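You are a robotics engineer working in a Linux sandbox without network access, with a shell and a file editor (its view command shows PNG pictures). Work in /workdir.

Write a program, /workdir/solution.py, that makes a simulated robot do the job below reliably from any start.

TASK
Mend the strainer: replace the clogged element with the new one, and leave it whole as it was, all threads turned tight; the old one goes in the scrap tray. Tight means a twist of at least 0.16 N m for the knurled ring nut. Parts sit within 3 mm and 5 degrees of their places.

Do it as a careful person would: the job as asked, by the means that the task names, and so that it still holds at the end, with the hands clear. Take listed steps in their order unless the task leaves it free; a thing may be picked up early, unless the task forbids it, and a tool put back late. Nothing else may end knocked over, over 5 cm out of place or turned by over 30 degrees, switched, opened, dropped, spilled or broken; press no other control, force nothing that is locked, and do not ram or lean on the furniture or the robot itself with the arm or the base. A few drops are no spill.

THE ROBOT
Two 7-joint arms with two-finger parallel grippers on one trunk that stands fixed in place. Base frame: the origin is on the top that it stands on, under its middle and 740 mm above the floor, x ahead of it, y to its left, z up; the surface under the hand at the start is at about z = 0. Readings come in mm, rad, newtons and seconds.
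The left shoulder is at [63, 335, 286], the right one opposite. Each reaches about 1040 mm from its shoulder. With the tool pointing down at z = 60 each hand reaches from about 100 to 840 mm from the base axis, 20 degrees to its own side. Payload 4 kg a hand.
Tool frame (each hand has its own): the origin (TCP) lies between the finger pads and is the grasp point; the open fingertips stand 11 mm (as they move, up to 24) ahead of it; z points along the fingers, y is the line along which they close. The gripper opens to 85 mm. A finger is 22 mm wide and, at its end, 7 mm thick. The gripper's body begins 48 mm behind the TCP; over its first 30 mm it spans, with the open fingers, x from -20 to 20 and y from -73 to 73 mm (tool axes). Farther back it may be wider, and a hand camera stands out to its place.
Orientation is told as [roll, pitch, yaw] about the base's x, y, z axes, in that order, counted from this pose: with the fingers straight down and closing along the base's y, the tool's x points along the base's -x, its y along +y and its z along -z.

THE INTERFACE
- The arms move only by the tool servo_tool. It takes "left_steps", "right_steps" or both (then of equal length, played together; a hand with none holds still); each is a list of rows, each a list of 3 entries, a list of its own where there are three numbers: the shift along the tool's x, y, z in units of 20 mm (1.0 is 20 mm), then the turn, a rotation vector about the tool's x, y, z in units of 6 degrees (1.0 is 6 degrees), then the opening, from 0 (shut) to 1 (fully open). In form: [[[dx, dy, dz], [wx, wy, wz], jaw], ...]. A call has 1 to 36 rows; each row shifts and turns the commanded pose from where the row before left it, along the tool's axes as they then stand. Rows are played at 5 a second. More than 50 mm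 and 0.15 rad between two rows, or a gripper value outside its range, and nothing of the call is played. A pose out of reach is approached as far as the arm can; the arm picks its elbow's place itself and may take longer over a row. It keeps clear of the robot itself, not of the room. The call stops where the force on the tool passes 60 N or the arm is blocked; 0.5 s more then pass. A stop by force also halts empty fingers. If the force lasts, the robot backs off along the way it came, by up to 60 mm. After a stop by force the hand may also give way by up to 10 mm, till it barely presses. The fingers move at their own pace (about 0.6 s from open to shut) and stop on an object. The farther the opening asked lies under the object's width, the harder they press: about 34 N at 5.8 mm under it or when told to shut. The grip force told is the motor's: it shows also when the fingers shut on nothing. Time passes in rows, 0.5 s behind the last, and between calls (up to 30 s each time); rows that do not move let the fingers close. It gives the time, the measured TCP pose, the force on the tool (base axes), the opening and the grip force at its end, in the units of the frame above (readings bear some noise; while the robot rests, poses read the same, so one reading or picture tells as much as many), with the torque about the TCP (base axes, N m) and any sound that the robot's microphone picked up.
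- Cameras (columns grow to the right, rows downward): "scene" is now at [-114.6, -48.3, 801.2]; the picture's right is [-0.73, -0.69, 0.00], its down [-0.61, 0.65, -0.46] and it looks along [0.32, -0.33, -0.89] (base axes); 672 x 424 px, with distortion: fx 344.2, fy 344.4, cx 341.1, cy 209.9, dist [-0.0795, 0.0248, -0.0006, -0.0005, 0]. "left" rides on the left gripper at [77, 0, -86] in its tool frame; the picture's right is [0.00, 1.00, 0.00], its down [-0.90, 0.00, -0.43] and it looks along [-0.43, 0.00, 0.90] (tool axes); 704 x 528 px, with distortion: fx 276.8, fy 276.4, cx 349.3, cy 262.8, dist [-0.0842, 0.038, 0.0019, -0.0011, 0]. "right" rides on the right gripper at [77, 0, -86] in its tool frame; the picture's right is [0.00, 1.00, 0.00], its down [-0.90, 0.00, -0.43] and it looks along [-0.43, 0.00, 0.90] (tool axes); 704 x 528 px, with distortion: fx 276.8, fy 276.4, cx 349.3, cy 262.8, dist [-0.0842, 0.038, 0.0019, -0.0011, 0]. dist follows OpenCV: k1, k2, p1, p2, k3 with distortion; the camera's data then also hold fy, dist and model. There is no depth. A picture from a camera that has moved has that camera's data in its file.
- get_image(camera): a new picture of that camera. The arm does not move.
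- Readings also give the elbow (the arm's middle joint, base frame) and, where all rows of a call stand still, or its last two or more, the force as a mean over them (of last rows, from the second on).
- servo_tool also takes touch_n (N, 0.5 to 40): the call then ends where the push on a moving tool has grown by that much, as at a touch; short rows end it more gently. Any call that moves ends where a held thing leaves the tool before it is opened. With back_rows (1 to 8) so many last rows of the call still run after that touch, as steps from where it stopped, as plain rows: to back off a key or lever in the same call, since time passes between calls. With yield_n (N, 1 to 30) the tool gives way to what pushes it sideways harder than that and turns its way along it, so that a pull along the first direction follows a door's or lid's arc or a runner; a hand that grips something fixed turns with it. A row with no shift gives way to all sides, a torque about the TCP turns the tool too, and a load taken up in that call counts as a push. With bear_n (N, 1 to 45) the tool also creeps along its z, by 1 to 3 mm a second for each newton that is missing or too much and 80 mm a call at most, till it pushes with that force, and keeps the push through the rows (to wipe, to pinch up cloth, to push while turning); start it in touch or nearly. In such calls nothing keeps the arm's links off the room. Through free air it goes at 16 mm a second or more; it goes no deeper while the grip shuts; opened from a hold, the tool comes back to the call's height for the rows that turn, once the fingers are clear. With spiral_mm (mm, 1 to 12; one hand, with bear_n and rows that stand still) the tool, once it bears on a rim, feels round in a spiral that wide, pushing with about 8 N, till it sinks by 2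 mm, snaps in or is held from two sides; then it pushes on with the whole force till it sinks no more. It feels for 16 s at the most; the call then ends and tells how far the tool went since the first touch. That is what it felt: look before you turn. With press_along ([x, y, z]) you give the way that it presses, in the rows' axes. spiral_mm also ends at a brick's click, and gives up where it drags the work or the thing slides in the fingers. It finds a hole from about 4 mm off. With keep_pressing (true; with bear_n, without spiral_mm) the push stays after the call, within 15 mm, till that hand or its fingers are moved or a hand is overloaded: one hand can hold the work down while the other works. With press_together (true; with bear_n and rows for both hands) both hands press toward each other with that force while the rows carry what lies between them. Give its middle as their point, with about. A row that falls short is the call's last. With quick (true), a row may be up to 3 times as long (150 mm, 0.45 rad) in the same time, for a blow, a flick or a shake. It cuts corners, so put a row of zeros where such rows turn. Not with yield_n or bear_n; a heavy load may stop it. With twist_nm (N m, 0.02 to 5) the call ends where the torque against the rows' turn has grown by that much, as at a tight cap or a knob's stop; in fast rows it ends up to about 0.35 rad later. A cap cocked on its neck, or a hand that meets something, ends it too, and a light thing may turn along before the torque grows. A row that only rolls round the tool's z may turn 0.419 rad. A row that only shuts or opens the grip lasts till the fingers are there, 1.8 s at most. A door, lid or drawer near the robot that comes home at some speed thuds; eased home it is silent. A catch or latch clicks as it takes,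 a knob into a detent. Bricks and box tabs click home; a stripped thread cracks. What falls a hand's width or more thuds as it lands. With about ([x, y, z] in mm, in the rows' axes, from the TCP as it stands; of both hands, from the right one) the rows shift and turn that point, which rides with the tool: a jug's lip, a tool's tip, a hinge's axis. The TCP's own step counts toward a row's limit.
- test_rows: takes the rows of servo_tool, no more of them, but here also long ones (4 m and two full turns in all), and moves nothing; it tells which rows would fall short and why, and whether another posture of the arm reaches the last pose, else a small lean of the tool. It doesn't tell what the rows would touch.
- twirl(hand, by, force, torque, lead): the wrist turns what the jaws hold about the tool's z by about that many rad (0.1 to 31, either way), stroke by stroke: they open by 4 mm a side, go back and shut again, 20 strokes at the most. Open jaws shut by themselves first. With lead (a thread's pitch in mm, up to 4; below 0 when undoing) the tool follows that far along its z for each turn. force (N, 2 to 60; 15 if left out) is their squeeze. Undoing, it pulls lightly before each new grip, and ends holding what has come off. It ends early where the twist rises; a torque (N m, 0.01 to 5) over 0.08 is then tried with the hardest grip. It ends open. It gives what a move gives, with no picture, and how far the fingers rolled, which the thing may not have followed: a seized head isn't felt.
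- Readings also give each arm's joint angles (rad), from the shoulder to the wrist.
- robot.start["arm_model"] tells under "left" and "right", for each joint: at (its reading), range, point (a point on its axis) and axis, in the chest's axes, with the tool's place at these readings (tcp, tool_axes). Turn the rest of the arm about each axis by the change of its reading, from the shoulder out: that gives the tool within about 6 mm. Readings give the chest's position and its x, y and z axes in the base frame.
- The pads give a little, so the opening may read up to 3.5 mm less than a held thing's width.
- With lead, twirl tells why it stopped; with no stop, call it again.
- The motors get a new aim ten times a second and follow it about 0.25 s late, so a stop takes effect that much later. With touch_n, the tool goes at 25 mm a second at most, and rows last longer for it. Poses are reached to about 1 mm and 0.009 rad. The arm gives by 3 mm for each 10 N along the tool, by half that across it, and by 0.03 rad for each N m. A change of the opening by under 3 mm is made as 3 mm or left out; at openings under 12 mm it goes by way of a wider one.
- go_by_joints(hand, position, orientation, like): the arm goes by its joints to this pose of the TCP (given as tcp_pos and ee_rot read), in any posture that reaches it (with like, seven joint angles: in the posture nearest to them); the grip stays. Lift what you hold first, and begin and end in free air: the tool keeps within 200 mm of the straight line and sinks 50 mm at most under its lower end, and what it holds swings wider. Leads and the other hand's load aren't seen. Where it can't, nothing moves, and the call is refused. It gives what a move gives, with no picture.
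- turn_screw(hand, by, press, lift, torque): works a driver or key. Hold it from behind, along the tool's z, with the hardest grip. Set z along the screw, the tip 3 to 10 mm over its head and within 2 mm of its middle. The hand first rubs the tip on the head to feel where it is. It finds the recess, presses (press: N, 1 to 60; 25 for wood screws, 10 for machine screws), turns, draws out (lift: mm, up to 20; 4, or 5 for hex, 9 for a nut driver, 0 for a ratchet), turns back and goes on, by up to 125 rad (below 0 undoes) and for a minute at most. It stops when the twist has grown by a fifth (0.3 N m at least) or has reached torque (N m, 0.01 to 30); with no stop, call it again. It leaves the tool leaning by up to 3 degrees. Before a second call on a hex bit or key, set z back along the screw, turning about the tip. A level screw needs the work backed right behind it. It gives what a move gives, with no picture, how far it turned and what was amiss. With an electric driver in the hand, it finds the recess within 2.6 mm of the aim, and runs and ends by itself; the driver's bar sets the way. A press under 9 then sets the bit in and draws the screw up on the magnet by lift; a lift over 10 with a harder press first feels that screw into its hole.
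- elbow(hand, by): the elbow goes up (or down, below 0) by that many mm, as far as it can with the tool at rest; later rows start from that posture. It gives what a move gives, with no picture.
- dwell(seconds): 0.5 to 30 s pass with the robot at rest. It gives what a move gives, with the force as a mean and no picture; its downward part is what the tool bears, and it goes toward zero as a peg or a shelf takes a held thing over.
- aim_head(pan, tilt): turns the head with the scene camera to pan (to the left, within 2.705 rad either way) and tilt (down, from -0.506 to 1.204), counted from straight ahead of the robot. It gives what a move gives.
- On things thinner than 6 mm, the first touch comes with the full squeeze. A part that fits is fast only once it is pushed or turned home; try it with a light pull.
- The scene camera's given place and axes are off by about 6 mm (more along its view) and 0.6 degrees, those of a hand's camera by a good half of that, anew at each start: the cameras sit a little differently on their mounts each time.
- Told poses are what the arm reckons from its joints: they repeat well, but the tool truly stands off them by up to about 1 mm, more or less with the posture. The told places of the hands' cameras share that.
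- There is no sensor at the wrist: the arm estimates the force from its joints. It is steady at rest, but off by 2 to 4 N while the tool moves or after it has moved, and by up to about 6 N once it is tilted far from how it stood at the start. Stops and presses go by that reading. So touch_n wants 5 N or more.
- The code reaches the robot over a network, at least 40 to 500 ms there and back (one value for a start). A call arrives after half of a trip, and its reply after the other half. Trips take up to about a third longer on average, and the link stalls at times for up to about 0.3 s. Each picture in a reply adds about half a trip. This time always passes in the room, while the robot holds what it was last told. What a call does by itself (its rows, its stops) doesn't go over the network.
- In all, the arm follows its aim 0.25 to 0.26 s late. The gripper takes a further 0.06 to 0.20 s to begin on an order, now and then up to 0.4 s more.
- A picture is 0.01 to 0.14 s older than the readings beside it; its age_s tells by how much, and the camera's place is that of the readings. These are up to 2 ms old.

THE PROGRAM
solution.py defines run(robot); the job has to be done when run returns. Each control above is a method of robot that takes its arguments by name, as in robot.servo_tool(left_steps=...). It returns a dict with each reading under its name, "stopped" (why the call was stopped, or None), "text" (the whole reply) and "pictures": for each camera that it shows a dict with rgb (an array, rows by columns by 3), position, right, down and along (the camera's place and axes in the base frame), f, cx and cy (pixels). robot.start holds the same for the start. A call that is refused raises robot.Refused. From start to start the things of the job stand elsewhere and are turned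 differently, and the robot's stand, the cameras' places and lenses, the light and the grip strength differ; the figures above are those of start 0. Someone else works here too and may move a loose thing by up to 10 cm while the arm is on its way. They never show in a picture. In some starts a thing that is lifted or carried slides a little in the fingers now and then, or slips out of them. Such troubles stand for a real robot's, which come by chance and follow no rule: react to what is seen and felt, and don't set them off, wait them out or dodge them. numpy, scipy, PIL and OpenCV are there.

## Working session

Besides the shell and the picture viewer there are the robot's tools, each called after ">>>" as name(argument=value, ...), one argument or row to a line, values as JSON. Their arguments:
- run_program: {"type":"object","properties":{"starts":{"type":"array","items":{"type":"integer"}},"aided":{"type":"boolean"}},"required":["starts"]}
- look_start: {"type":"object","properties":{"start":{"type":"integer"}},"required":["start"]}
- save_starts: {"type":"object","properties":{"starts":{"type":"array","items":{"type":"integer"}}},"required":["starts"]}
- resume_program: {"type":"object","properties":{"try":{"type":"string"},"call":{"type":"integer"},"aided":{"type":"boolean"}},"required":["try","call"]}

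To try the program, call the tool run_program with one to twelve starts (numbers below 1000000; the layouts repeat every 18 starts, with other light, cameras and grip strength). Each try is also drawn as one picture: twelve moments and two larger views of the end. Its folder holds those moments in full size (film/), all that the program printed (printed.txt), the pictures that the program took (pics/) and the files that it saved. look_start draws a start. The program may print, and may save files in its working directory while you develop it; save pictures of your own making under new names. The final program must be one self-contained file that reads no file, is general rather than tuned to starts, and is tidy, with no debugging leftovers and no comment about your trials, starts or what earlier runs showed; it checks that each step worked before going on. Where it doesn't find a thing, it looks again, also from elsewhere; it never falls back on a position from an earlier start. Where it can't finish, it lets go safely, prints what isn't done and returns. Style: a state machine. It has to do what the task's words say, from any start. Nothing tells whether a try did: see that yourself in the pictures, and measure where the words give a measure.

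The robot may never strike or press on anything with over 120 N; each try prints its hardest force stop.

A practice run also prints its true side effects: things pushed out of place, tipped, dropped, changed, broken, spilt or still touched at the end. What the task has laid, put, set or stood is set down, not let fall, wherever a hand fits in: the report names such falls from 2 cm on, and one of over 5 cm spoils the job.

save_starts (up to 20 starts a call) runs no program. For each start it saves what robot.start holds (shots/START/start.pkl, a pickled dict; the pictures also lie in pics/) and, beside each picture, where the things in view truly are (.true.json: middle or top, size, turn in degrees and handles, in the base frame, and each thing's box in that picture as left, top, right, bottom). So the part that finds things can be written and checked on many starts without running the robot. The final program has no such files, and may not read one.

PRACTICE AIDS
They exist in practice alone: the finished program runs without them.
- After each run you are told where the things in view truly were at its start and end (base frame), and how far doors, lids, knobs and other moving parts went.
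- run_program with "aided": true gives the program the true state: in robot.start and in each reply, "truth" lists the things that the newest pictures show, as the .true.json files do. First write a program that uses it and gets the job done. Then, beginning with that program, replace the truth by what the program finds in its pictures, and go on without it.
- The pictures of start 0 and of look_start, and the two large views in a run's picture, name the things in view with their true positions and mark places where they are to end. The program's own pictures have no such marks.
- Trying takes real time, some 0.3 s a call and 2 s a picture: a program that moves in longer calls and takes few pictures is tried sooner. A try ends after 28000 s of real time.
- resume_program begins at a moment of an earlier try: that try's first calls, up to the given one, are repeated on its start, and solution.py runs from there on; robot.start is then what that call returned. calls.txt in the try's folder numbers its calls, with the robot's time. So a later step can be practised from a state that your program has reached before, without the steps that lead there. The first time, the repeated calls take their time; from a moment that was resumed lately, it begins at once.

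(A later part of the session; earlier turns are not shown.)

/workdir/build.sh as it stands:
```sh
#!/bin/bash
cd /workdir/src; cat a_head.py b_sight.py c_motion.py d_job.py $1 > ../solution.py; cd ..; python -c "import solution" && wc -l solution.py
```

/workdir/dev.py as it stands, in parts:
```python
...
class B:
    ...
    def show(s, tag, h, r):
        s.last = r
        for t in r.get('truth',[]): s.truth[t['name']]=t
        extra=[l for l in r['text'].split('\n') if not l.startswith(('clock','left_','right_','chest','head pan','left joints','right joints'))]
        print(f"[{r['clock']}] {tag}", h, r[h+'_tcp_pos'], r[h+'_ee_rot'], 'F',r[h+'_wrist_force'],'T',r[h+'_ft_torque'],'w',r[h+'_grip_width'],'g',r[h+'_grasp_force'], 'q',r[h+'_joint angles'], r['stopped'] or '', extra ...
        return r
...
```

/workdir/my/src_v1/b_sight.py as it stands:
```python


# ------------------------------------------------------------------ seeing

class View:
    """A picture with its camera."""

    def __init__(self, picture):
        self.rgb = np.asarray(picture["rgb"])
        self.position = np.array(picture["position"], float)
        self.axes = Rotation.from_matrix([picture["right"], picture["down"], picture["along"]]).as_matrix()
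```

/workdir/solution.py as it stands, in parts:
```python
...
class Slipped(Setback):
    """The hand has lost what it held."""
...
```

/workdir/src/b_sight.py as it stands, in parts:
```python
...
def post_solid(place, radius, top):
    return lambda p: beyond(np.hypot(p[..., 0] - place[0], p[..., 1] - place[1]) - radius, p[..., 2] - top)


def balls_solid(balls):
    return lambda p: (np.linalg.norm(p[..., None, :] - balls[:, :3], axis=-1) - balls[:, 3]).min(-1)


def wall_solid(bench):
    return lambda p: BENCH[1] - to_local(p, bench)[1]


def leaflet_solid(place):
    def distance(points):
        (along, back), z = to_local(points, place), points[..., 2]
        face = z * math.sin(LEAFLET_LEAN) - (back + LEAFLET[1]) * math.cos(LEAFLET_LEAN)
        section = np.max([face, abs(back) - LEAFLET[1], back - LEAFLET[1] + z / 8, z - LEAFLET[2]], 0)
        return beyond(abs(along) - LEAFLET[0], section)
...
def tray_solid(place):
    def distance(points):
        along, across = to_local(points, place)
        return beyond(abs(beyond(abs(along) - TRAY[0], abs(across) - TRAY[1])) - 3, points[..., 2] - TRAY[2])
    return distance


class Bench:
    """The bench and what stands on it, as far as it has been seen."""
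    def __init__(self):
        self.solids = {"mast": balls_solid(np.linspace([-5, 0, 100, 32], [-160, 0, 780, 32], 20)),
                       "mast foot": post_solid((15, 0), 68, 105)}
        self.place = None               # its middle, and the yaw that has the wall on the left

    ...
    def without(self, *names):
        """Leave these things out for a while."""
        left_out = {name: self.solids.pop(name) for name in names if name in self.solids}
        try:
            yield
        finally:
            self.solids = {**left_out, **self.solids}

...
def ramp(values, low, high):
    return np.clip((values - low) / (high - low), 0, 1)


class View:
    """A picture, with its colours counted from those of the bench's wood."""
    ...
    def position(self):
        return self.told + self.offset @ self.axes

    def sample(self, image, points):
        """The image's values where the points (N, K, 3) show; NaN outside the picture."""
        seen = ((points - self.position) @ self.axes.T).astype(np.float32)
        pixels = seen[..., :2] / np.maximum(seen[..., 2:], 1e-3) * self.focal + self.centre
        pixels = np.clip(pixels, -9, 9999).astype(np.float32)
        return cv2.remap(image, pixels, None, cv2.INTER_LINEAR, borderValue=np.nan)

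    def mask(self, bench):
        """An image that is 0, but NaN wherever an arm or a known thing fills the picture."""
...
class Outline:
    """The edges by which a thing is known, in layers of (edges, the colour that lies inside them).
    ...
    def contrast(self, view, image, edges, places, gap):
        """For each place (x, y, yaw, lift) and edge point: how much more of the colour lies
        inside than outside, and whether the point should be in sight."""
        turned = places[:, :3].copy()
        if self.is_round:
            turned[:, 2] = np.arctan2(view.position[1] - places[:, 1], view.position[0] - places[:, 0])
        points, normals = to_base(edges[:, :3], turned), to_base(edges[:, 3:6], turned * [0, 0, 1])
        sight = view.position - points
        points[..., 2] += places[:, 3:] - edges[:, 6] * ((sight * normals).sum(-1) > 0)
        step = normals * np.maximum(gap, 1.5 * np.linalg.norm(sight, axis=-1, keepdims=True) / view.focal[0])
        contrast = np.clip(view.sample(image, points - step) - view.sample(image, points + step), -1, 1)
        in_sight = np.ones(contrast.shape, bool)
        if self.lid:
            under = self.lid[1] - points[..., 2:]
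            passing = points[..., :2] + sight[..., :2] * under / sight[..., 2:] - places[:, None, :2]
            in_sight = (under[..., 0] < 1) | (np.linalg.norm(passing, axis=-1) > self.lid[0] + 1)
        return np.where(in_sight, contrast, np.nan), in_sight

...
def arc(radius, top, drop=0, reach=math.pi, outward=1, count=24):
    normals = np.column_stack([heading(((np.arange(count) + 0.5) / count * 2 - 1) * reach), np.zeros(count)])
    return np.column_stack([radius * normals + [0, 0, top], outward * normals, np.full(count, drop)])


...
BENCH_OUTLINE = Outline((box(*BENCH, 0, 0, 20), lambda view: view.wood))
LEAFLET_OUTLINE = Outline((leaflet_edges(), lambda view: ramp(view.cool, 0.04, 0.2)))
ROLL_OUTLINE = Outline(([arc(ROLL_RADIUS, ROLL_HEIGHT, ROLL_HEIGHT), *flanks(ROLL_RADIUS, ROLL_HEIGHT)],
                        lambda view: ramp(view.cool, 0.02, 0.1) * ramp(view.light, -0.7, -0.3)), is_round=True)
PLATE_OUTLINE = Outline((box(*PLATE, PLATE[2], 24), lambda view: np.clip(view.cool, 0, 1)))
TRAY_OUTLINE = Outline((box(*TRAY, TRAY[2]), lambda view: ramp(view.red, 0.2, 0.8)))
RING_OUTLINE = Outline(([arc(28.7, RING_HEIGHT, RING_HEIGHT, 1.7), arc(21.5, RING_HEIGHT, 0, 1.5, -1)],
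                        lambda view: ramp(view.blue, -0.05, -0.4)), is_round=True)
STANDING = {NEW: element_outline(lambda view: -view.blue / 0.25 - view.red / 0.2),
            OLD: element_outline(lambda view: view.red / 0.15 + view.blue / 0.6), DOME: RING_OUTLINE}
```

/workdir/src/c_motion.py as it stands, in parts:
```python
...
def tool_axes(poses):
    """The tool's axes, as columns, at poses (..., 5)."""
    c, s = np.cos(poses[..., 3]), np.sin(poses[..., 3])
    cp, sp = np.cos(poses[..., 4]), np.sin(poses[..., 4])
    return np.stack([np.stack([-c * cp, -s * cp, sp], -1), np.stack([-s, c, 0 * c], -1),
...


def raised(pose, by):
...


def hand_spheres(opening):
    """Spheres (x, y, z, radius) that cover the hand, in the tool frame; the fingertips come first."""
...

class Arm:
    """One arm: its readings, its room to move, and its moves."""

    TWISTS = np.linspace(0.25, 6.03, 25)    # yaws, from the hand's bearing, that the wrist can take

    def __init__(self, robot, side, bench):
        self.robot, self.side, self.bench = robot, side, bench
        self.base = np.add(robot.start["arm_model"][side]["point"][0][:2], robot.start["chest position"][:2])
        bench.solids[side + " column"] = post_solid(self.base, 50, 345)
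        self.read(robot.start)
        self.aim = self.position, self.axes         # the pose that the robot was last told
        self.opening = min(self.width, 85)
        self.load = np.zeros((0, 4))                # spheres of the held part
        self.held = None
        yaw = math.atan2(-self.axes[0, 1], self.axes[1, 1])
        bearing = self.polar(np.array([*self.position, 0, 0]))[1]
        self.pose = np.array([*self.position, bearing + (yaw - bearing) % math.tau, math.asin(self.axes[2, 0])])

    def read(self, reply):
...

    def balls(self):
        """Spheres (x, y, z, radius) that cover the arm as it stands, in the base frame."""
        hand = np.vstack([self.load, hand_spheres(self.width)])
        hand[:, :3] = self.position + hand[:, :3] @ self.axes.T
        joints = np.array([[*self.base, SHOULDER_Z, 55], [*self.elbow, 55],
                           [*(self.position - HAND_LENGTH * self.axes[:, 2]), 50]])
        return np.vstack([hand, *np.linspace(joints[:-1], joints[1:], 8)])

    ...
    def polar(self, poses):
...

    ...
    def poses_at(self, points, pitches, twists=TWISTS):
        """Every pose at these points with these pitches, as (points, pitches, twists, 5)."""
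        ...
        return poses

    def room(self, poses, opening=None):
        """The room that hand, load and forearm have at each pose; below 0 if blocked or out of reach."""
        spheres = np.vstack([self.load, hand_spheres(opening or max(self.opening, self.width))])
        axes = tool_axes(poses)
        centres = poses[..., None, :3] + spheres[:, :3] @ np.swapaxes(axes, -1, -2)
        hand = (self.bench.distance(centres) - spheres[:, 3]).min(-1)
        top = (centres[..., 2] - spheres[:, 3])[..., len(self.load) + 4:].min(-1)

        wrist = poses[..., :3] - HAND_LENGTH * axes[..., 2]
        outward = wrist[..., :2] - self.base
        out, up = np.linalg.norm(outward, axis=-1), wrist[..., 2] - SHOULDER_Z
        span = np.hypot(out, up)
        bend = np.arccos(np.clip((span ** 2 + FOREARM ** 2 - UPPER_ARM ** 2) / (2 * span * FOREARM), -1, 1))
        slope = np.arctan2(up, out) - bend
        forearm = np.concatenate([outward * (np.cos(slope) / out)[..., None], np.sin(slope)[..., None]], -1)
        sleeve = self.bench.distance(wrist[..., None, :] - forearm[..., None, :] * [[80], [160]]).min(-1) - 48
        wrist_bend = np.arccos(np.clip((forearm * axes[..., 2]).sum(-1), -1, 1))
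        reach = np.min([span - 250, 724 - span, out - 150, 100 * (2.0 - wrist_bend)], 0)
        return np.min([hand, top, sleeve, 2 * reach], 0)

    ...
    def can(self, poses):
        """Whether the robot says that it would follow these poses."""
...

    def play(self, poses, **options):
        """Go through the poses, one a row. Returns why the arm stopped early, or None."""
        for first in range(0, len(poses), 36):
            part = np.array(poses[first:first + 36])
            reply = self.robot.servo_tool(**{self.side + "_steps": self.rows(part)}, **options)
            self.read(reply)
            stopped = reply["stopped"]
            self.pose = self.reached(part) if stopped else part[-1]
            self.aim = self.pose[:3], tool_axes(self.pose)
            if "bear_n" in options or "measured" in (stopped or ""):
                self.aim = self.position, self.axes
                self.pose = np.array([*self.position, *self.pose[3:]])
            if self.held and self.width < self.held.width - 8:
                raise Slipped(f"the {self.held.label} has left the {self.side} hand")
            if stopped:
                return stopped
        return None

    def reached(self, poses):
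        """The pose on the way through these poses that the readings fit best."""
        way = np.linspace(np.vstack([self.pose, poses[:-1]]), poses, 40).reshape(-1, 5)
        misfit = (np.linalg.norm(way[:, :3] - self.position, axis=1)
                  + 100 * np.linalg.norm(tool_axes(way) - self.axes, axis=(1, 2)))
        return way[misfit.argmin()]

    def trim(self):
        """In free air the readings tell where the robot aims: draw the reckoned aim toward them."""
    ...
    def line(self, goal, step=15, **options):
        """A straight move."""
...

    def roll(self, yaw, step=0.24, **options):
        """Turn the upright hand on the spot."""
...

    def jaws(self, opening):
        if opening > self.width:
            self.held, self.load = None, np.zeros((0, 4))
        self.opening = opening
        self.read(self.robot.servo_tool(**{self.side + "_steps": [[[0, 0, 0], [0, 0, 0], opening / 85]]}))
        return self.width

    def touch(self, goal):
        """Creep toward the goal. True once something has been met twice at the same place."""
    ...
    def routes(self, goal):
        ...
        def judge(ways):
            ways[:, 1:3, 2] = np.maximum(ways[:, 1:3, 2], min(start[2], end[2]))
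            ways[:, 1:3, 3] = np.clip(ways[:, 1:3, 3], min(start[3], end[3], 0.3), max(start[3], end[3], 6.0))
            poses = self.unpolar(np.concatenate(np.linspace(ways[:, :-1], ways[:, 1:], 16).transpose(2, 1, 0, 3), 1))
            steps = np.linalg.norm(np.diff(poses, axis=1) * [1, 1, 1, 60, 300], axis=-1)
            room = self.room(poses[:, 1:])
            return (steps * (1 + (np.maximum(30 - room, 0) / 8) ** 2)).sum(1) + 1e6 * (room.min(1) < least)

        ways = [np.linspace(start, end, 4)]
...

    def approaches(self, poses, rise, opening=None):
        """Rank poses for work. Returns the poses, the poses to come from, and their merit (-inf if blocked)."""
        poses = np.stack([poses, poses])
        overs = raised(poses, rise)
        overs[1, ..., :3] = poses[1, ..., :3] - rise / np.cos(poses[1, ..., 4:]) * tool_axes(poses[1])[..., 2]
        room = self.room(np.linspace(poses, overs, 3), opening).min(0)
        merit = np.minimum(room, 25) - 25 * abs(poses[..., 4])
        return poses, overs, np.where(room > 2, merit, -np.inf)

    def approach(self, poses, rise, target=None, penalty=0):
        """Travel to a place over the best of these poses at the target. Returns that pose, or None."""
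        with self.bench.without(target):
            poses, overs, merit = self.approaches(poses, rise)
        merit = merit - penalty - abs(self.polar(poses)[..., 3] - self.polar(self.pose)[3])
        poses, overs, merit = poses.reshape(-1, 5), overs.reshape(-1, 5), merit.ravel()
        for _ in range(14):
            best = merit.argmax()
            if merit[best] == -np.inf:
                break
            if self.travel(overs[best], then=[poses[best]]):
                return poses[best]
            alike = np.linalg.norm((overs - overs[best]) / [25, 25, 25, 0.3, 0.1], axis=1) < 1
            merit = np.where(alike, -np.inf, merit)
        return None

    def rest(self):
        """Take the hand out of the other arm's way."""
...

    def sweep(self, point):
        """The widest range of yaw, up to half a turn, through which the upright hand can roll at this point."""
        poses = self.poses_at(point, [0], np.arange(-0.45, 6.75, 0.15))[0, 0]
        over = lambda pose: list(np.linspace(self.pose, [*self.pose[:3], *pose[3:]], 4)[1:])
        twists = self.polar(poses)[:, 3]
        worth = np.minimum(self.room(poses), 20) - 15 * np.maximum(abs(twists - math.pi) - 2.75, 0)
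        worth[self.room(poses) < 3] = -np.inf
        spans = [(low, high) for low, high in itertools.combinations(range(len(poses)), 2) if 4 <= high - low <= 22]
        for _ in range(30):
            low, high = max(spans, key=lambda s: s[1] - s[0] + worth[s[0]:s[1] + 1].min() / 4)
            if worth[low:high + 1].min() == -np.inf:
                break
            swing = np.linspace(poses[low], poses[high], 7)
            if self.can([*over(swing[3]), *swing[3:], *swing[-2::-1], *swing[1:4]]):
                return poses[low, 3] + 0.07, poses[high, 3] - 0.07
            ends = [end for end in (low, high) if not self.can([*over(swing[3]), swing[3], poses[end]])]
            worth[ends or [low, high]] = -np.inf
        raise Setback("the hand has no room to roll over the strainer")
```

```bash
cd /workdir && cat > src/a_head.py <<'E'
"""Mend the fuel strainer: swap its element, close it tight, and scrap the old element.

The left arm works on the strainer. The right arm fetches what the left cannot reach and
takes the old element to the scrap tray. Things are found by fitting their outlines to the
pictures. Lengths are in mm and angles in rad. A pose is [x, y, z, yaw, pitch]: the hand
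turned about the upright, then leaned about its jaws' line.
"""

import contextlib
import enum
import itertools
import math
from collections import Counter, namedtuple

import cv2
import numpy as np
from scipy.spatial.transform import Rotation

# The things of the job. "seat" is the height of a part's foot on the strainer, "grip" the
# height of the TCP over that foot, and "hang" how far the ring nut hangs below the dome.
Part = namedtuple("Part", "label width radius height grip seat hang")
NEW = Part("new element", 30, 15, 54, 45, 63, 0)
OLD = Part("clogged element", 30, 15, 54, 48, 63, 0)
DOME = Part("dome", 44, 29, 64, 51, 57, 8)
CAP_Z = 49                          # the top of an element's end cap; a knob stands on it
RING_WIDTH, RING_HEIGHT, RING_GRIP_Z = 58, 15, 78.5
BODY_RADIUS, SPIGOT_TOP = 32, 75
TIGHT = 0.22                        # N m that the ring nut has to be seen to bear
BENCH = (700.0, 400.0)              # half length, half width
PLATE = (62.0, 46.0, 5.0)           # half length, half width, height
TRAY = (70.0, 50.0, 30.0)
TRAY_FLOOR = 4
LEAFLET = (210.0, 96.0, 265.0)
LEAFLET_LEAN = math.radians(30)
ROLL_RADIUS, ROLL_HEIGHT = 56, 230

# Where a loose part is: "lie" is None if it stands, else the yaw from its foot to its cap.
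Place = namedtuple("Place", "xy lie")

# The robot.
SHOULDER_Z, UPPER_ARM, FOREARM, HAND_LENGTH = 286, 421, 314, 310
CAMERA_MOUNT = np.array([77.0, 0.0, -86.0])
SHUT_TIPS = 23.5                    # how far the shut fingertips stand ahead of the TCP
OPEN = 70                           # jaw opening on the way to a part
RISE = 45                           # height at which parts are carried and approached
REST = {"left": (330, -0.75, 420), "right": (560, -1.5, 390)}   # radius, bearing, height


class Setback(Exception):
    """A step did not work; it may be tried again."""


def heading(angle):
    return np.stack([np.cos(angle), np.sin(angle)], -1)


def to_local(points, place):
    """Coordinates of points along and across a thing that stands at place = (x, y, yaw)."""
    dx, dy = points[..., 0] - place[0], points[..., 1] - place[1]
    c, s = math.cos(place[2]), math.sin(place[2])
    return c * dx + s * dy, c * dy - s * dx


def to_base(points, places):
    """Points (K, 3) of a thing, in the base frame, for each of its places (..., 3)."""
    places = np.asarray(places, float)[..., None, :]
    c, s = np.cos(places[..., 2]), np.sin(places[..., 2])
    x, y, z = np.asarray(points, float).T
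    return np.stack([places[..., 0] + c * x - s * y, places[..., 1] + s * x + c * y, z + 0 * c], -1)


def grid(*axes):
    return np.stack(np.meshgrid(*axes, indexing="ij"), -1).reshape(-1, len(axes))


def turned(spots, yaws):
    """Places (x, y, yaw): each of the spots with each of the yaws."""
    return np.concatenate([spots + [0, 0, yaw] for yaw in yaws])


E
python - <<'E'
s=open('/workdir/src/b_sight.py').read()
s=s.replace('''            turned = places[:, :3].copy()''','XX')
s=s.replace('''        turned = places[:, :3].copy()
        if self.is_round:
            turned[:, 2] = np.arctan2(view.position[1] - places[:, 1], view.position[0] - places[:, 0])
        points, normals = to_base(edges[:, :3], turned), to_base(edges[:, 3:6], turned * [0, 0, 1])''','''        flat = places[:, :3].copy()
        if self.is_round:
            flat[:, 2] = np.arctan2(view.position[1] - places[:, 1], view.position[0] - places[:, 0])
        points, normals = to_base(edges[:, :3], flat), to_base(edges[:, 3:6], flat * [0, 0, 1])''')
s=s.replace('''        self.solids = {"mast": balls_solid(np.linspace([-5, 0, 100, 32], [-160, 0, 780, 32], 20)),
                       "mast foot": post_solid((15, 0), 68, 105)}''','''        self.solids = {"mast": balls_solid(np.linspace([-5, 0, 100, 32], [-160, 0, 780, 32], 20)),
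                       "mast foot": post_solid((15, 0), 68, 105), "mast flange": post_solid((-50, 0), 60, 90)}''')
s=s.replace('''RING_OUTLINE = Outline(([arc(28.7, RING_HEIGHT, RING_HEIGHT, 1.7), arc(21.5, RING_HEIGHT, 0, 1.5, -1)],
                        lambda view: ramp(view.blue, -0.05, -0.4)), is_round=True)
''','''RING_OUTLINE = Outline(([arc(28.7, RING_HEIGHT, RING_HEIGHT, 1.7), arc(21.5, RING_HEIGHT, 0, 1.5, -1)],
                        lambda view: ramp(view.blue, -0.05, -0.4)), is_round=True)
''')
s+='\n\n'
open('/workdir/src/b_sight.py','w').write(s)

s=open('/workdir/src/c_motion.py').read()
s=s.lstrip('\n')
s=s.replace('''        self.load = np.zeros((0, 4))                # spheres of the held part
        self.held = None
''','''        self.held = None                            # a Load
''')
s=s.replace('''class Arm:
    """One arm''','''# A part in the hand: spheres that cover it and the point that it will rest on, both in the tool
# frame; the hand's pitch for setting it down; and its lie then, counted from the hand's yaw.
Load = namedtuple("Load", "part spheres foot pitch lie")


class Arm:
    """One arm''')
s=s.replace('''        hand = np.vstack([self.load, hand_spheres(self.width)])
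''','''        hand = np.vstack([hand_spheres(self.width), *([self.held.spheres] if self.held else [])])
''')
s=s.replace('''    def room(self, poses, opening=None):
        """The room that hand, load and forearm have at each pose; below 0 if blocked or out of reach."""
        spheres = np.vstack([self.load, hand_spheres(opening or max(self.opening, self.width))])
        axes = tool_axes(poses)
        centres = poses[..., None, :3] + spheres[:, :3] @ np.swapaxes(axes, -1, -2)
        hand = (self.bench.distance(centres) - spheres[:, 3]).min(-1)
        top = (centres[..., 2] - spheres[:, 3])[..., len(self.load) + 4:].min(-1)
''','''    def room(self, poses, empty=False):
        """The room that hand, load and forearm have at each pose; below 0 if blocked or out of reach."""
        load = self.held.spheres if self.held and not empty else np.zeros((0, 4))
        spheres = np.vstack([load, hand_spheres(OPEN if empty else max(self.opening, self.width))])
        axes = tool_axes(poses)
        centres = poses[..., None, :3] + spheres[:, :3] @ np.swapaxes(axes, -1, -2)
        hand = (self.bench.distance(centres) - spheres[:, 3]).min(-1)
        top = (centres[..., 2] - spheres[:, 3])[..., len(load) + 4:].min(-1)
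''')
s=s.replace('''        sleeve = self.bench.distance(wrist[..., None, :] - forearm[..., None, :] * [[80], [160]]).min(-1) - 48
''','''        with self.bench.without("mast", self.side + " column"):
            sleeve = self.bench.distance(wrist[..., None, :] - forearm[..., None, :] * [[80], [160]]).min(-1) - 48
''')
s=s.replace('''            if self.held and self.width < self.held.width - 8:
                raise Slipped(f"the {self.held.label} has left the {self.side} hand")
''','''            if self.has_dropped():
                raise Setback(f"the {self.held.part.label} has left the {self.side} hand")
''')
s=s.replace('''    def reached(self, poses):''','''    def has_dropped(self):
        return self.held is not None and self.width < self.held.part.width - 8

    def reached(self, poses):''')
s=s.replace('''            self.held, self.load = None, np.zeros((0, 4))
''','''            self.held = None
''')
s=s.replace('''            return (steps * (1 + (np.maximum(30 - room, 0) / 8) ** 2)).sum(1) + 1e6 * (room.min(1) < least)
''','''            height = (poses[:, 1:, 2] - min(start[2], end[2])) / 30 if self.held else 0
            return (steps * (1 + height + (np.maximum(30 - room, 0) / 8) ** 2)).sum(1) + 1e6 * (room.min(1) < least)
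''')
s=s.replace('''def approaches(self, poses, rise, opening=None):''','''def approaches(self, poses, rise=RISE, empty=False):''').replace("3), opening).min(0)","3), empty).min(0)")
s=s.replace('''def approach(self, poses, rise, target=None, penalty=0):''','''def approach(self, poses, rise=RISE, target=None, penalty=0):''')
a=s.index('    def sweep(self')
s=s[:a]+'''    def sweep(self):
        """The best range of yaw, up to half a turn, through which the upright hand can roll where it is."""
        poses = self.pose + np.outer(np.arange(-21, 22) * 0.15, [0, 0, 0, 1, 0])
        room, here = self.room(poses), len(poses) // 2
        ends = []
        for side in (-1, 1):
            end = here
            while abs(end - here) < here and room[end + side] > 3:
                end += side
            while end != here and not self.can(np.linspace(self.pose, poses[end], 8)[1:]):
                end -= side
            ends.append(end)
        spans = [(low, high) for low, high in itertools.combinations(range(ends[0], ends[1] + 1), 2)
                 if 5 <= high - low <= here]
        if not spans:
            raise Setback("the hand has no room to roll over the strainer")
        worth = np.minimum(room, 20) - 15 * np.maximum(abs(self.polar(poses)[:, 3] - math.pi) - 2.75, 0)
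        low, high = max(spans, key=lambda span: span[1] - span[0] + worth[span[0]:span[1] + 1].min() / 4)
        return poses[low, 3] + 0.07, poses[high, 3] - 0.07


'''
open('/workdir/src/c_motion.py','w').write(s)
E
cat > src/d_eyes.py <<'E'
# ------------------------------------------------------------------ finding things

class Scout:
    """Takes pictures, and keeps what they tell of the bench and the things on it."""

    HEAD_AIMS = [(-0.6, 1.0), (-1.2, 1.0), (0.0, 1.0), (0.6, 1.0)]

    def __init__(self, robot, bench, left, right):
        self.robot, self.bench, self.left, self.right = robot, bench, left, right
        self.offsets = {camera: np.zeros(3) for camera in robot.start["pictures"]}   # errors of the told places
        self.calibrated = set()
        self.plate = self.leaflet = self.roll = self.tray = None                     # x, y, yaw
        self.places = {}                                                             # of the loose parts
        self.overviews = [self.view(camera, robot.start) for camera in self.offsets]

    def view(self, camera, reply):
        arms = np.vstack([self.left.balls(), self.right.balls()])
        return View(reply["pictures"][camera], self.offsets[camera], arms)

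    def look(self, camera):
        return self.view(camera, self.robot.get_image(camera=camera))

    def make_way(self, arm):
        (self.right if arm is self.left else self.left).rest()

    def look_at(self, arm, point):
        """Take a hand's camera to where it has a clear sight of the point. Returns its picture, or None."""
        poses = arm.poses_at(grid(*[np.arange(-240, 241, 60)] * 2, [180, 320]) + [*point[:2], 0], [0], Arm.TWISTS[::2])
        cameras = poses[..., :3] + tool_axes(poses) @ CAMERA_MOUNT
        x, y, z = np.einsum("...i,...ij->j...", point - cameras, tool_axes(poses))
        with self.bench.without("strainer", "plate", "tray"):
            clear = self.bench.distance(np.linspace(cameras, point, 16)[:-2]).min(0)
        framed = (-0.4 * z < x) & (x < 0.05 * z) & (abs(y) < 0.6 * z) & (clear > 15)
        penalty = np.where(framed, np.linalg.norm([x, y, z], axis=0) / 25 - np.minimum(clear, 60) / 4, np.inf)
        if framed.any():
            self.make_way(arm)
            if arm.approach(poses, 10, penalty=penalty) is not None:
                return self.look(arm.side)
        return None

    def search(self, see, around):
        """Take pictures from ever new places, first near this point, till see(picture) finds what it looks for."""
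        unseen = self.bench.spots(30, within=1000, margin=25)
        with self.bench.without("tray"):
            unseen = unseen[self.bench.distance(unseen) > 12]
        cameras = ["left", "right", "scene"]
        for _ in range(16):
            if cameras:
                view = self.look(cameras.pop(0))
            elif len(unseen):
                crowd = (np.linalg.norm(unseen[:, None] - unseen, axis=-1) < 100).sum(1)
                target = unseen[(np.sqrt(crowd) / (100 + np.linalg.norm(unseen[:, :2] - around[:2], axis=1))).argmax()]
                arms = sorted((self.left, self.right), key=lambda arm: abs(np.linalg.norm(target[:2] - arm.base) - 450))
                view = self.look_at(arms[0], target) or self.look_at(arms[1], target)
                unseen = unseen[np.linalg.norm(unseen - target, axis=1) > (50 if view else 100)]
            else:
                break
            if view and see(view):
                return True
            if view and len(unseen):
                probes = unseen[:, None] + [[0, 0, 0], [20, 0, 0], [-20, 0, 0], [0, 20, 0], [0, -20, 0], [0, 0, 50]]
                wood = view.sample(view.wood + view.mask(self.bench), probes)
                unseen = unseen[np.isnan(wood).any(1) | (wood[:, 0] < 0.5)]
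        return False

    # The things that stay where they are.

    def fit(self, name, outline, views, places, gap, least):
        with self.bench.without(name):
            place, match = outline.fit(views, self.bench, places, gap)
        return place[:3] if match > least else None

    def survey(self):
        """Find the bench, the leaflet, the paper roll and the strainer in the overviews. False if one is missing."""
        views, bench = self.overviews, self.bench
        middles = grid(np.arange(-690, 691, 30), np.arange(-390, 391, 30), [0])
        places = [to_base(middles, (0, 0, yaw)) + [0, 0, yaw] for yaw in np.radians(np.arange(-180, 0, 3))]
        bench.place = self.fit("wall", BENCH_OUTLINE, views, np.concatenate(places), 25, 0.25)
        if bench.place is None:
            return False
        bench.solids["wall"] = wall_solid(bench.place)
        yaws = bench.place[2] + np.radians(np.arange(-60, 61, 6))
        self.see_leaflet(views, turned(bench.spots(25, margin=90), yaws), 20)
        self.see_roll(views, bench.spots(15, margin=40), 15)
        yaws = bench.place[2] + np.radians([-8, 0, 8, 82, 90, 98])
        with bench.without("strainer"):
            plate = self.fit("plate", PLATE_OUTLINE, views, turned(bench.spots(12, within=700, margin=40), yaws), 9, 0.25)
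        if plate is not None:
            self.note_plate(plate)
        return all(place is not None for place in (self.leaflet, self.roll, self.plate))

    def see_leaflet(self, views, places, gap):
        place = self.fit("leaflet", LEAFLET_OUTLINE, views, places, gap, 0.4)
        if place is not None:
            self.leaflet, self.bench.solids["leaflet"] = place, leaflet_solid(place)

    def see_roll(self, views, places, gap):
        place = self.fit("roll", ROLL_OUTLINE, views, places, gap, 0.4)
        if place is not None:
            self.roll, self.bench.solids["roll"] = place, post_solid(place, ROLL_RADIUS, ROLL_HEIGHT)

    def see_tray(self, view):
        spots = self.bench.spots(15, margin=40)
        spots = spots[np.nan_to_num(view.sample(view.red, spots[:, None] + [0, 0, 15])[:, 0]) > 0.4]
        yaws = np.radians(np.arange(0, 180, 12))
        place = self.fit("tray", TRAY_OUTLINE, [view], turned(spots, yaws), 10, 0.55) if len(spots) else None
        if place is not None:
            self.tray, self.bench.solids["tray"] = place, tray_solid(place)
        return place is not None

    def note_plate(self, place):
        plate, barbs = post_solid(place, 76, 10), post_solid(place, 56, 42)
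        self.plate, self.bench.solids["plate"] = place, lambda points: np.minimum(plate(points), barbs(points))
        self.note_top(DOME.seat + DOME.height)

    def note_top(self, top):
        self.top, self.bench.solids["strainer"] = top, post_solid(self.plate, BODY_RADIUS, top)

    def plate_in(self, view, with_lift=True):
        """Where the strainer's plate seems to be in this picture: its middle (x, y, lift) and its yaw."""
        places = turned(self.bench.spots(4, self.plate, 36), self.plate[2] + np.array([-0.05, 0, 0.05]))
        with self.bench.without("plate"):
            place, match = PLATE_OUTLINE.fit([view], self.bench, places, 4, with_lift)
        if match < 0.35:
            raise Setback("the strainer's plate is not to be made out")
        return place[[0, 1, 3]], place[2]

    def locate_plate(self, views):
        """From left-hand pictures at several yaws: the plate's true place, and the error of the camera's."""
        seen, yaws = zip(*[self.plate_in(view) for view in views])
        rows = np.vstack([np.column_stack([np.eye(3)[:, :2], -view.axes.T]) for view in views])
        solution = np.linalg.lstsq(rows, np.concatenate(seen), rcond=None)[0]
        if abs(rows @ solution - np.concatenate(seen)).max() > 3:
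            raise Setback("the pictures of the strainer do not agree")
        self.offsets["left"] += solution[2:]
        self.calibrated.add("left")
        self.note_plate(np.array([*solution[:2], np.mean(yaws)]))

    def calibrate(self, camera, view):
        """Correct a camera's place so that it sees the plate where it is, then refit the tall things."""
        seen = self.plate_in(view, with_lift=camera != "scene")[0]
        self.offsets[camera] += view.axes @ ([*self.plate[:2], 0] - seen)
        self.calibrated.add(camera)
        self.overviews.append(view)
        views = [view for view in self.overviews if any(view.offset is self.offsets[name] for name in self.calibrated)]
        self.see_leaflet(views, turned(self.bench.spots(8, self.leaflet, 32), self.leaflet[2] + np.array([-0.03, 0, 0.03])), 8)
        self.see_roll(views, self.bench.spots(8, self.roll, 32), 8)

    # The loose parts.

    def note(self, part, place):
        """Record where a loose part is, or (None) that it is not known to be on the bench."""
        self.places.pop(part, None)
        self.bench.solids.pop(part.label, None)
        if place is not None:
            self.places[part] = place
            size = (part.radius, part.height) if place.lie is None else (part.height / 2 + 4, 2 * part.radius)
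            self.bench.solids[part.label] = post_solid(place.xy, *size)

    def see_part(self, part, view, around=(0, 0), within=800):
        """Look for a part on the bench in this picture, and record its place if it is there."""
        with self.bench.without(part.label):
            spot, match = STANDING[part].fit([view], self.bench, self.bench.spots(5, around, within), 4)
            twin = {NEW: OLD, OLD: NEW}.get(part)
            is_twin = twin in self.places and STANDING[twin].fit([view], self.bench, spot[None, :3], 4)[1] > match + 0.1
        if match < 0.48:
            return False
        self.note(twin if is_twin else part, Place(spot[:2], None))
        return not is_twin

    def find(self, part, around):
        if part not in self.places and not self.search(lambda view: self.see_part(part, view), around):
            raise Setback(f"the {part.label} is nowhere to be seen")
        return self.places[part]

    def watch(self):
        """Follow up the loose parts that have been moved since they were last seen."""
        view = self.look("scene")
        for part, place in list(self.places.items()):
            if self.see_part(part, view, place.xy, 130) and np.linalg.norm(self.places[part].xy - place.xy) < 15:
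                self.note(part, place)

    def tray_is_filled(self, view):
        floor = to_base(grid(np.arange(-54, 55, 4), np.arange(-34, 35, 4), [TRAY_FLOOR + 10]), self.tray)
        with self.bench.without("tray", OLD.label):
            red = view.sample(view.red + view.mask(self.bench), floor[None])
        return (red < 0.45).mean() > 0.04


E
cat > src/e_job.py <<'E'
# ------------------------------------------------------------------ the job

class State(enum.Enum):
    SURVEY = "look over the bench"
    LOCATE = "locate the strainer"
    UNSCREW = "undo the ring nut"
    LIFT_DOME = "take off the dome and the ring nut"
    PULL_OLD = "take out the clogged element"
    FETCH_NEW = "bring the new element within reach"
    FIT_NEW = "fit the new element"
    FIT_DOME = "put back the dome and the ring nut"
    TIGHTEN = "tighten the ring nut"
    SCRAP_OLD = "put the clogged element in the scrap tray"
    CLEAR = "take the hands away"
    DONE = "done"


class Job:
    """The state machine. Each state is a method that may be run again, and returns the next state."""

    PITCHES = np.radians([0, 10, -10, 20, -20, 30, -30])
    VISITS = 7

    def __init__(self, robot):
        self.robot, self.bench = robot, Bench()
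        self.left, self.right = Arm(robot, "left", self.bench), Arm(robot, "right", self.bench)
        self.scout = Scout(robot, self.bench, self.left, self.right)
        self.stack = [OLD, DOME]        # what is on the strainer, from the bottom up
        self.undone = 0.0               # how far the ring nut is turned back from tight
        self.last_seen = {}             # where to begin the search for a lost part

    def run(self):
        state, visits = State.SURVEY, Counter()
        while state is not State.DONE:
            visits[state] += 1
            if visits[state] > self.VISITS:
                return self.give_up(state)
            try:
                self.recover()
                state = getattr(self, state.name.lower())()
            except (Setback, self.robot.Refused) as trouble:
                print(f"Setback while trying to {state.value}: {trouble}.")
        print("The strainer is mended, and the clogged element is in the scrap tray.")

    def recover(self):
        """Bring a hand that has lost its load, or has been left low down, back into free air."""
        for arm in (self.left, self.right):
            lost = arm.held.part if arm.has_dropped() else None
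            at_strainer = self.scout.plate is not None and np.linalg.norm(arm.pose[:2] - self.scout.plate[:2]) < 40
            if lost:
                self.last_seen[lost] = arm.pose[:2]
                arm.jaws(OPEN)
            if not arm.held and arm.pose[2] < (150 if lost or at_strainer else 80):
                arm.jaws(OPEN)
                arm.line(raised(arm.pose, 165 - arm.pose[2]), touch_n=25)
            if lost and at_strainer and arm is self.left:
                below = self.stack_top()
                top = self.feel_top()
                if top > below + 2.5:
                    self.stack.append(lost)
                self.scout.note_top(max(top, below) if lost in self.stack else below)

    def give_up(self, state):
        for arm in (self.left, self.right):
            for step in (self.recover, lambda: arm.held and self.park(arm, arm, [0]), arm.rest):
                with contextlib.suppress(Setback, self.robot.Refused):
                    step()
        steps = list(State)
        print("Not done: " + "; ".join(step.value for step in steps[steps.index(state):-2] or [state]) + ".")

    # Handling parts on the bench.

    def find(self, part):
        return self.scout.find(part, self.last_seen.get(part, self.scout.plate))

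    def grip(self, arm, part, foot):
        """Shut the fingers on the part whose foot is at this point."""
        if abs(arm.jaws(0) - part.width) > 4:
            arm.jaws(OPEN)
            return False
        spine = foot + np.outer(np.linspace(part.radius - part.hang, part.grip, 3), [0, 0, 1])
        local = lambda points: (points - arm.pose[:3]) @ tool_axes(arm.pose)
        spheres = np.column_stack([local(spine), np.full(3, part.radius + 2)])
        arm.held = Load(part, spheres, local(foot), arm.pose[4], None)
        self.scout.note(part, None)
        return True

    def pick(self, arm, part, pitches):
        """Pick a part off the bench. False if this arm cannot get at it."""
        scout, pose = self.scout, None
        for _ in range(8):
            if pose is None:
                place = self.find(part)
                scout.make_way(arm)
                arm.jaws(OPEN)
                pose = arm.approach(arm.poses_at([*place.xy, part.grip], pitches), target=part.label)
                if pose is None:
                    return False
            self.last_seen[part] = pose[:2]
            scout.note(part, None)
            if not scout.see_part(part, scout.look(arm.side), pose, 150):
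                pose = None
                continue
            shift = np.array([*(scout.places[part].xy - pose[:2]), 0, 0, 0])
            if np.linalg.norm(shift) > 15:
                pose = None
                continue
            pose, over = pose + shift, arm.pose + shift
            arm.line(over)
            arm.trim()
            if np.linalg.norm(shift) > 4:
                continue
            if not arm.line(pose, step=5, touch_n=12):
                scout.see_part(part, scout.look(arm.side), pose, 30)
                if np.linalg.norm(scout.places[part].xy - pose[:2]) < 5:
                    self.grip(arm, part, pose[:3] * [1, 1, 0])
            arm.line(over, step=8)
            if arm.held:
                return True
        raise Setback(f"the {part.label} could not be gripped")

    def carry_poses(self, arm, spots):
        """Every pose at which the held part would rest on one of these spots."""
        poses = arm.poses_at(spots, [arm.held.pitch])
        poses[..., :3] -= tool_axes(poses) @ arm.held.foot
        return poses

    def set_down(self, arm, pose):
        """From over the pose, set the held part down and let go."""
        load, over = arm.held, arm.pose
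        if not arm.touch(pose + (pose - over) * 10 / RISE) or arm.position[2] > pose[2] + 22:
            arm.line(over)
            raise Setback(f"the {load.part.label} did not come to rest")
        foot = arm.pose[:3] + tool_axes(arm.pose) @ load.foot
        self.last_seen[load.part] = foot[:2]
        self.scout.note(load.part, Place(foot[:2], None))
        arm.jaws(load.part.width + 24)
        arm.line(over, step=10)

    def park(self, arm, taker, pitches):
        """Stand the held part on a free spot from which the taker can pick it at each of these pitches."""
        part, plate = arm.held.part, self.scout.plate
        spots = self.bench.spots(20, plate, 380, margin=70)
        free = self.bench.distance(spots + [0, 0, 5]) - part.radius
        spots, free = spots[free > 35], free[free > 35]
        merit = taker.approaches(taker.poses_at(spots + [0, 0, part.grip], pitches, Arm.TWISTS[::2]), empty=True)[2]
        cost = np.linalg.norm(spots[:, :2] - plate[:2], axis=1) / 12 - np.minimum(free, 70) / 5
        cost -= np.sort(merit.max(0), -1)[..., -2:].mean(-1).min(1)
        best = np.argsort(cost)[:60]
        pose = arm.approach(self.carry_poses(arm, spots[best]), penalty=cost[best, None, None])
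        if pose is None:
            raise Setback(f"there is no free spot for the {part.label}")
        self.set_down(arm, pose)

    # Work on the strainer.

    def stack_top(self):
        return self.stack[-1].seat + self.stack[-1].height if self.stack else SPIGOT_TOP

    def over_strainer(self, height, rise):
        """Bring the upright left hand over the strainer. Returns the pose at that height."""
        arm = self.left
        self.scout.make_way(arm)
        pose = arm.approach(arm.poses_at([*self.scout.plate[:2], height], [0]), rise, "strainer")
        if pose is None:
            raise Setback("the left hand finds no way to the strainer")
        arm.line(arm.pose)
        arm.trim()
        return pose

    def feel_top(self):
        """The height of whatever is topmost on the strainer, felt with the shut fingertips."""
        arm = self.left
        lowest = SPIGOT_TOP + 25 + SHUT_TIPS
        pose = self.over_strainer(lowest, max(self.scout.top, DOME.seat + DOME.height) + 45 - lowest)
        over = arm.pose
        arm.jaws(0)
        top = arm.position[2] - SHUT_TIPS if arm.touch(pose) else SPIGOT_TOP
        arm.line(over)
        arm.jaws(OPEN)
        return top

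    def take_off(self):
        """Lift the topmost part off the strainer. False if it is held fast."""
        arm, part = self.left, self.stack[-1]
        arm.jaws(OPEN)
        foot = np.array([*self.scout.plate[:2], self.scout.top - part.height])
        pose = self.over_strainer(foot[2] + part.grip, 55)
        if arm.line(pose, step=5, touch_n=12) or not self.grip(arm, part, foot):
            raise Setback(f"the fingers have not got the {part.label}")
        self.stack.pop()
        if arm.line(raised(pose, 15), step=3, touch_n=15 if part is DOME else 40):
            arm.line(pose)
            arm.jaws(OPEN)
            self.stack.append(part)
            return False
        self.scout.note_top(self.stack_top())
        arm.line(raised(pose, max(self.scout.top + part.hang + 17 - foot[2], 15)), step=8)
        return True

    def mount(self, part):
        """Seat the held part on the strainer and let go. If it finds no seat, it stays in the hand."""
        arm = self.left
        pose = self.over_strainer(part.seat - arm.held.foot @ tool_axes(arm.pose)[2], self.scout.top - part.seat + part.hang + 24)
        over = arm.pose
        arm.line(raised(pose, 30), step=5, touch_n=8)
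        arm.touch(raised(pose, -5))
        if arm.position[2] > pose[2] + 2.5 and not arm.play([arm.pose] * 3, bear_n=8, spiral_mm=4):
            arm.line(np.array([*arm.pose[:2], *over[2:]]), step=8)
            return
        arm.jaws(OPEN)
        self.stack.append(part)
        self.scout.note_top(self.stack_top() + max(arm.pose[2] - pose[2], 0))
        arm.line(np.array([*pose[:2], self.scout.top + 45, *pose[3:]]), step=10)

    def fit(self, part):
        """Mount the held part and feel that it is seated. If it is not, put it back on the bench."""
        if part not in self.stack:
            self.mount(part)
        if part in self.stack:
            top, seated = self.feel_top(), self.stack_top()
            self.scout.note_top(top)
            if abs(top - seated) < 2.5:
                return
            if top < seated:
                self.stack.pop()
                self.scout.note_top(self.stack_top())
            else:
                self.take_off()
        if self.left.held:
            self.park(self.left, self.left, [0])
        raise Setback(f"the {part.label} did not find its seat")

    @contextlib.contextmanager
    def at_ring(self):
        """Have the open fingers round the ring nut for a while. Gives the pose there and the yaws for strokes."""
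        arm = self.left
        arm.jaws(OPEN)
        pose = self.over_strainer(RING_GRIP_Z, 80)
        if arm.line(pose, step=5, touch_n=12):
            raise Setback("the fingers met something on their way to the ring nut")
        arm.trim()
        try:
            with self.bench.without("strainer"):
                low, high = arm.sweep()
            yield pose, low, high
        finally:
            arm.jaws(OPEN)
            arm.roll(pose[3])
            arm.line(raised(pose, 80))

    def grip_ring(self, yaw, opening):
        """Roll the open hand to this yaw and grip the ring nut. Returns the twist that was read before the grip."""
        arm = self.left
        if arm.roll(yaw):
            raise Setback("the open hand was stopped as it rolled")
        arm.trim()
        idle = arm.torque[2]
        if abs(arm.jaws(opening) - RING_WIDTH) > 3:
            raise Setback("the fingers have not got the ring nut")
        return idle

    def bears_twist(self, yaw):
        """Turn the ring nut on in small steps. True if it bears the twist of a tight nut all the while."""
        arm = self.left
        idle, twists = self.grip_ring(yaw, 0), []
        for _ in range(11):
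            arm.roll(arm.pose[3] - 0.05)
            twists.append(arm.torque[2])
            if len(twists) >= 3 and min(twists[-3:]) > idle + 0.55:
                break
        arm.jaws(OPEN)
        return np.mean(twists[-len(twists) // 2:]) - (idle + arm.torque[2]) / 2 > TIGHT

    # The states.

    def survey(self):
        scout = self.scout
        scout.survey()
        self.left.rest()
        self.right.rest()
        for aim in [None, *Scout.HEAD_AIMS]:
            if aim:
                self.robot.aim_head(pan=aim[0], tilt=aim[1])
            scout.overviews[3:] = [scout.look("scene")]
            if scout.survey():
                self.find(NEW)
                return State.LOCATE
        raise Setback("the strainer, the leaflet or the paper roll is not to be seen")

    def locate(self):
        arm, scout, views, yaws = self.left, self.scout, [], []
        head_view = scout.overviews[3]
        scout.make_way(arm)
        for _ in range(4):
            poses = arm.poses_at([*scout.plate[:2], 160], [0])
            novelty = np.min([abs(np.sin((poses[..., 3] - yaw) / 2)) for yaw in yaws], 0) if yaws else 0
            if arm.approach(poses, 10, penalty=-30 * novelty) is None:
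                raise Setback("the left hand finds no way to the strainer")
            yaws.append(arm.pose[3])
            views.append(scout.look("left"))
        scout.locate_plate(views)
        scout.overviews += views
        scout.calibrate("scene", head_view)
        any(scout.see_part(NEW, view, self.find(NEW).xy, 40) for view in [*views, head_view])
        return State.UNSCREW

    def unscrew(self):
        arm = self.left
        with self.at_ring() as (_, low, high):
            for _ in range(math.ceil(10 * math.tau / (high - low))):
                self.grip_ring(low, 0)
                arm.roll(high)
                self.undone += arm.pose[3] - low
                before = arm.position[2]
                arm.line(raised(arm.pose, 4))
                free = arm.position[2] - before > 2.5 and arm.force[2] > -4
                arm.line(raised(arm.pose, -4))
                if free:
                    return State.LIFT_DOME
                arm.jaws(OPEN)
        raise Setback("the ring nut does not come free")

    def lift_dome(self):
        self.scout.watch()
        if DOME in self.stack and not self.take_off():
            return State.UNSCREW
        if self.left.held:
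            self.park(self.left, self.left, [0])
        self.find(DOME)
        return State.PULL_OLD

    def pull_old(self):
        self.scout.watch()
        if OLD in self.stack and not self.take_off():
            raise Setback("the clogged element is held fast")
        if self.left.held:
            self.park(self.left, self.right, [0, 0.35])
        self.find(OLD) if NEW not in self.stack else None
        return State.FIT_NEW

    def fetch_new(self):
        arms = [arm for arm in (self.left, self.right) if arm.held]
        if not arms:
            point = [*self.find(NEW).xy, NEW.grip]
            with self.bench.without(NEW.label):
                merit = lambda arm: arm.approaches(arm.poses_at(point, self.PITCHES), empty=True)[2].max()
                arms = sorted((self.left, self.right), key=merit, reverse=True)
        for arm in arms:
            if arm is self.right:
                self.ready_right()
            if arm.held or self.pick(arm, NEW, self.PITCHES):
                self.park(arm, self.left, [0])
                return State.FIT_NEW
        raise Setback("neither hand can get at the new element")

    def ready_right(self):
        scout = self.scout
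        if "right" not in scout.calibrated:
            view = scout.look_at(self.right, scout.plate * [1, 1, 0])
            if view is None:
                raise Setback("the right hand's camera gets no sight of the strainer")
            scout.calibrate("right", view)

    def fit_new(self):
        self.scout.watch()
        if NEW not in self.stack and not self.left.held and not self.pick(self.left, NEW, [0]):
            return State.FETCH_NEW
        self.fit(NEW)
        return State.FIT_DOME

    def fit_dome(self):
        self.scout.watch()
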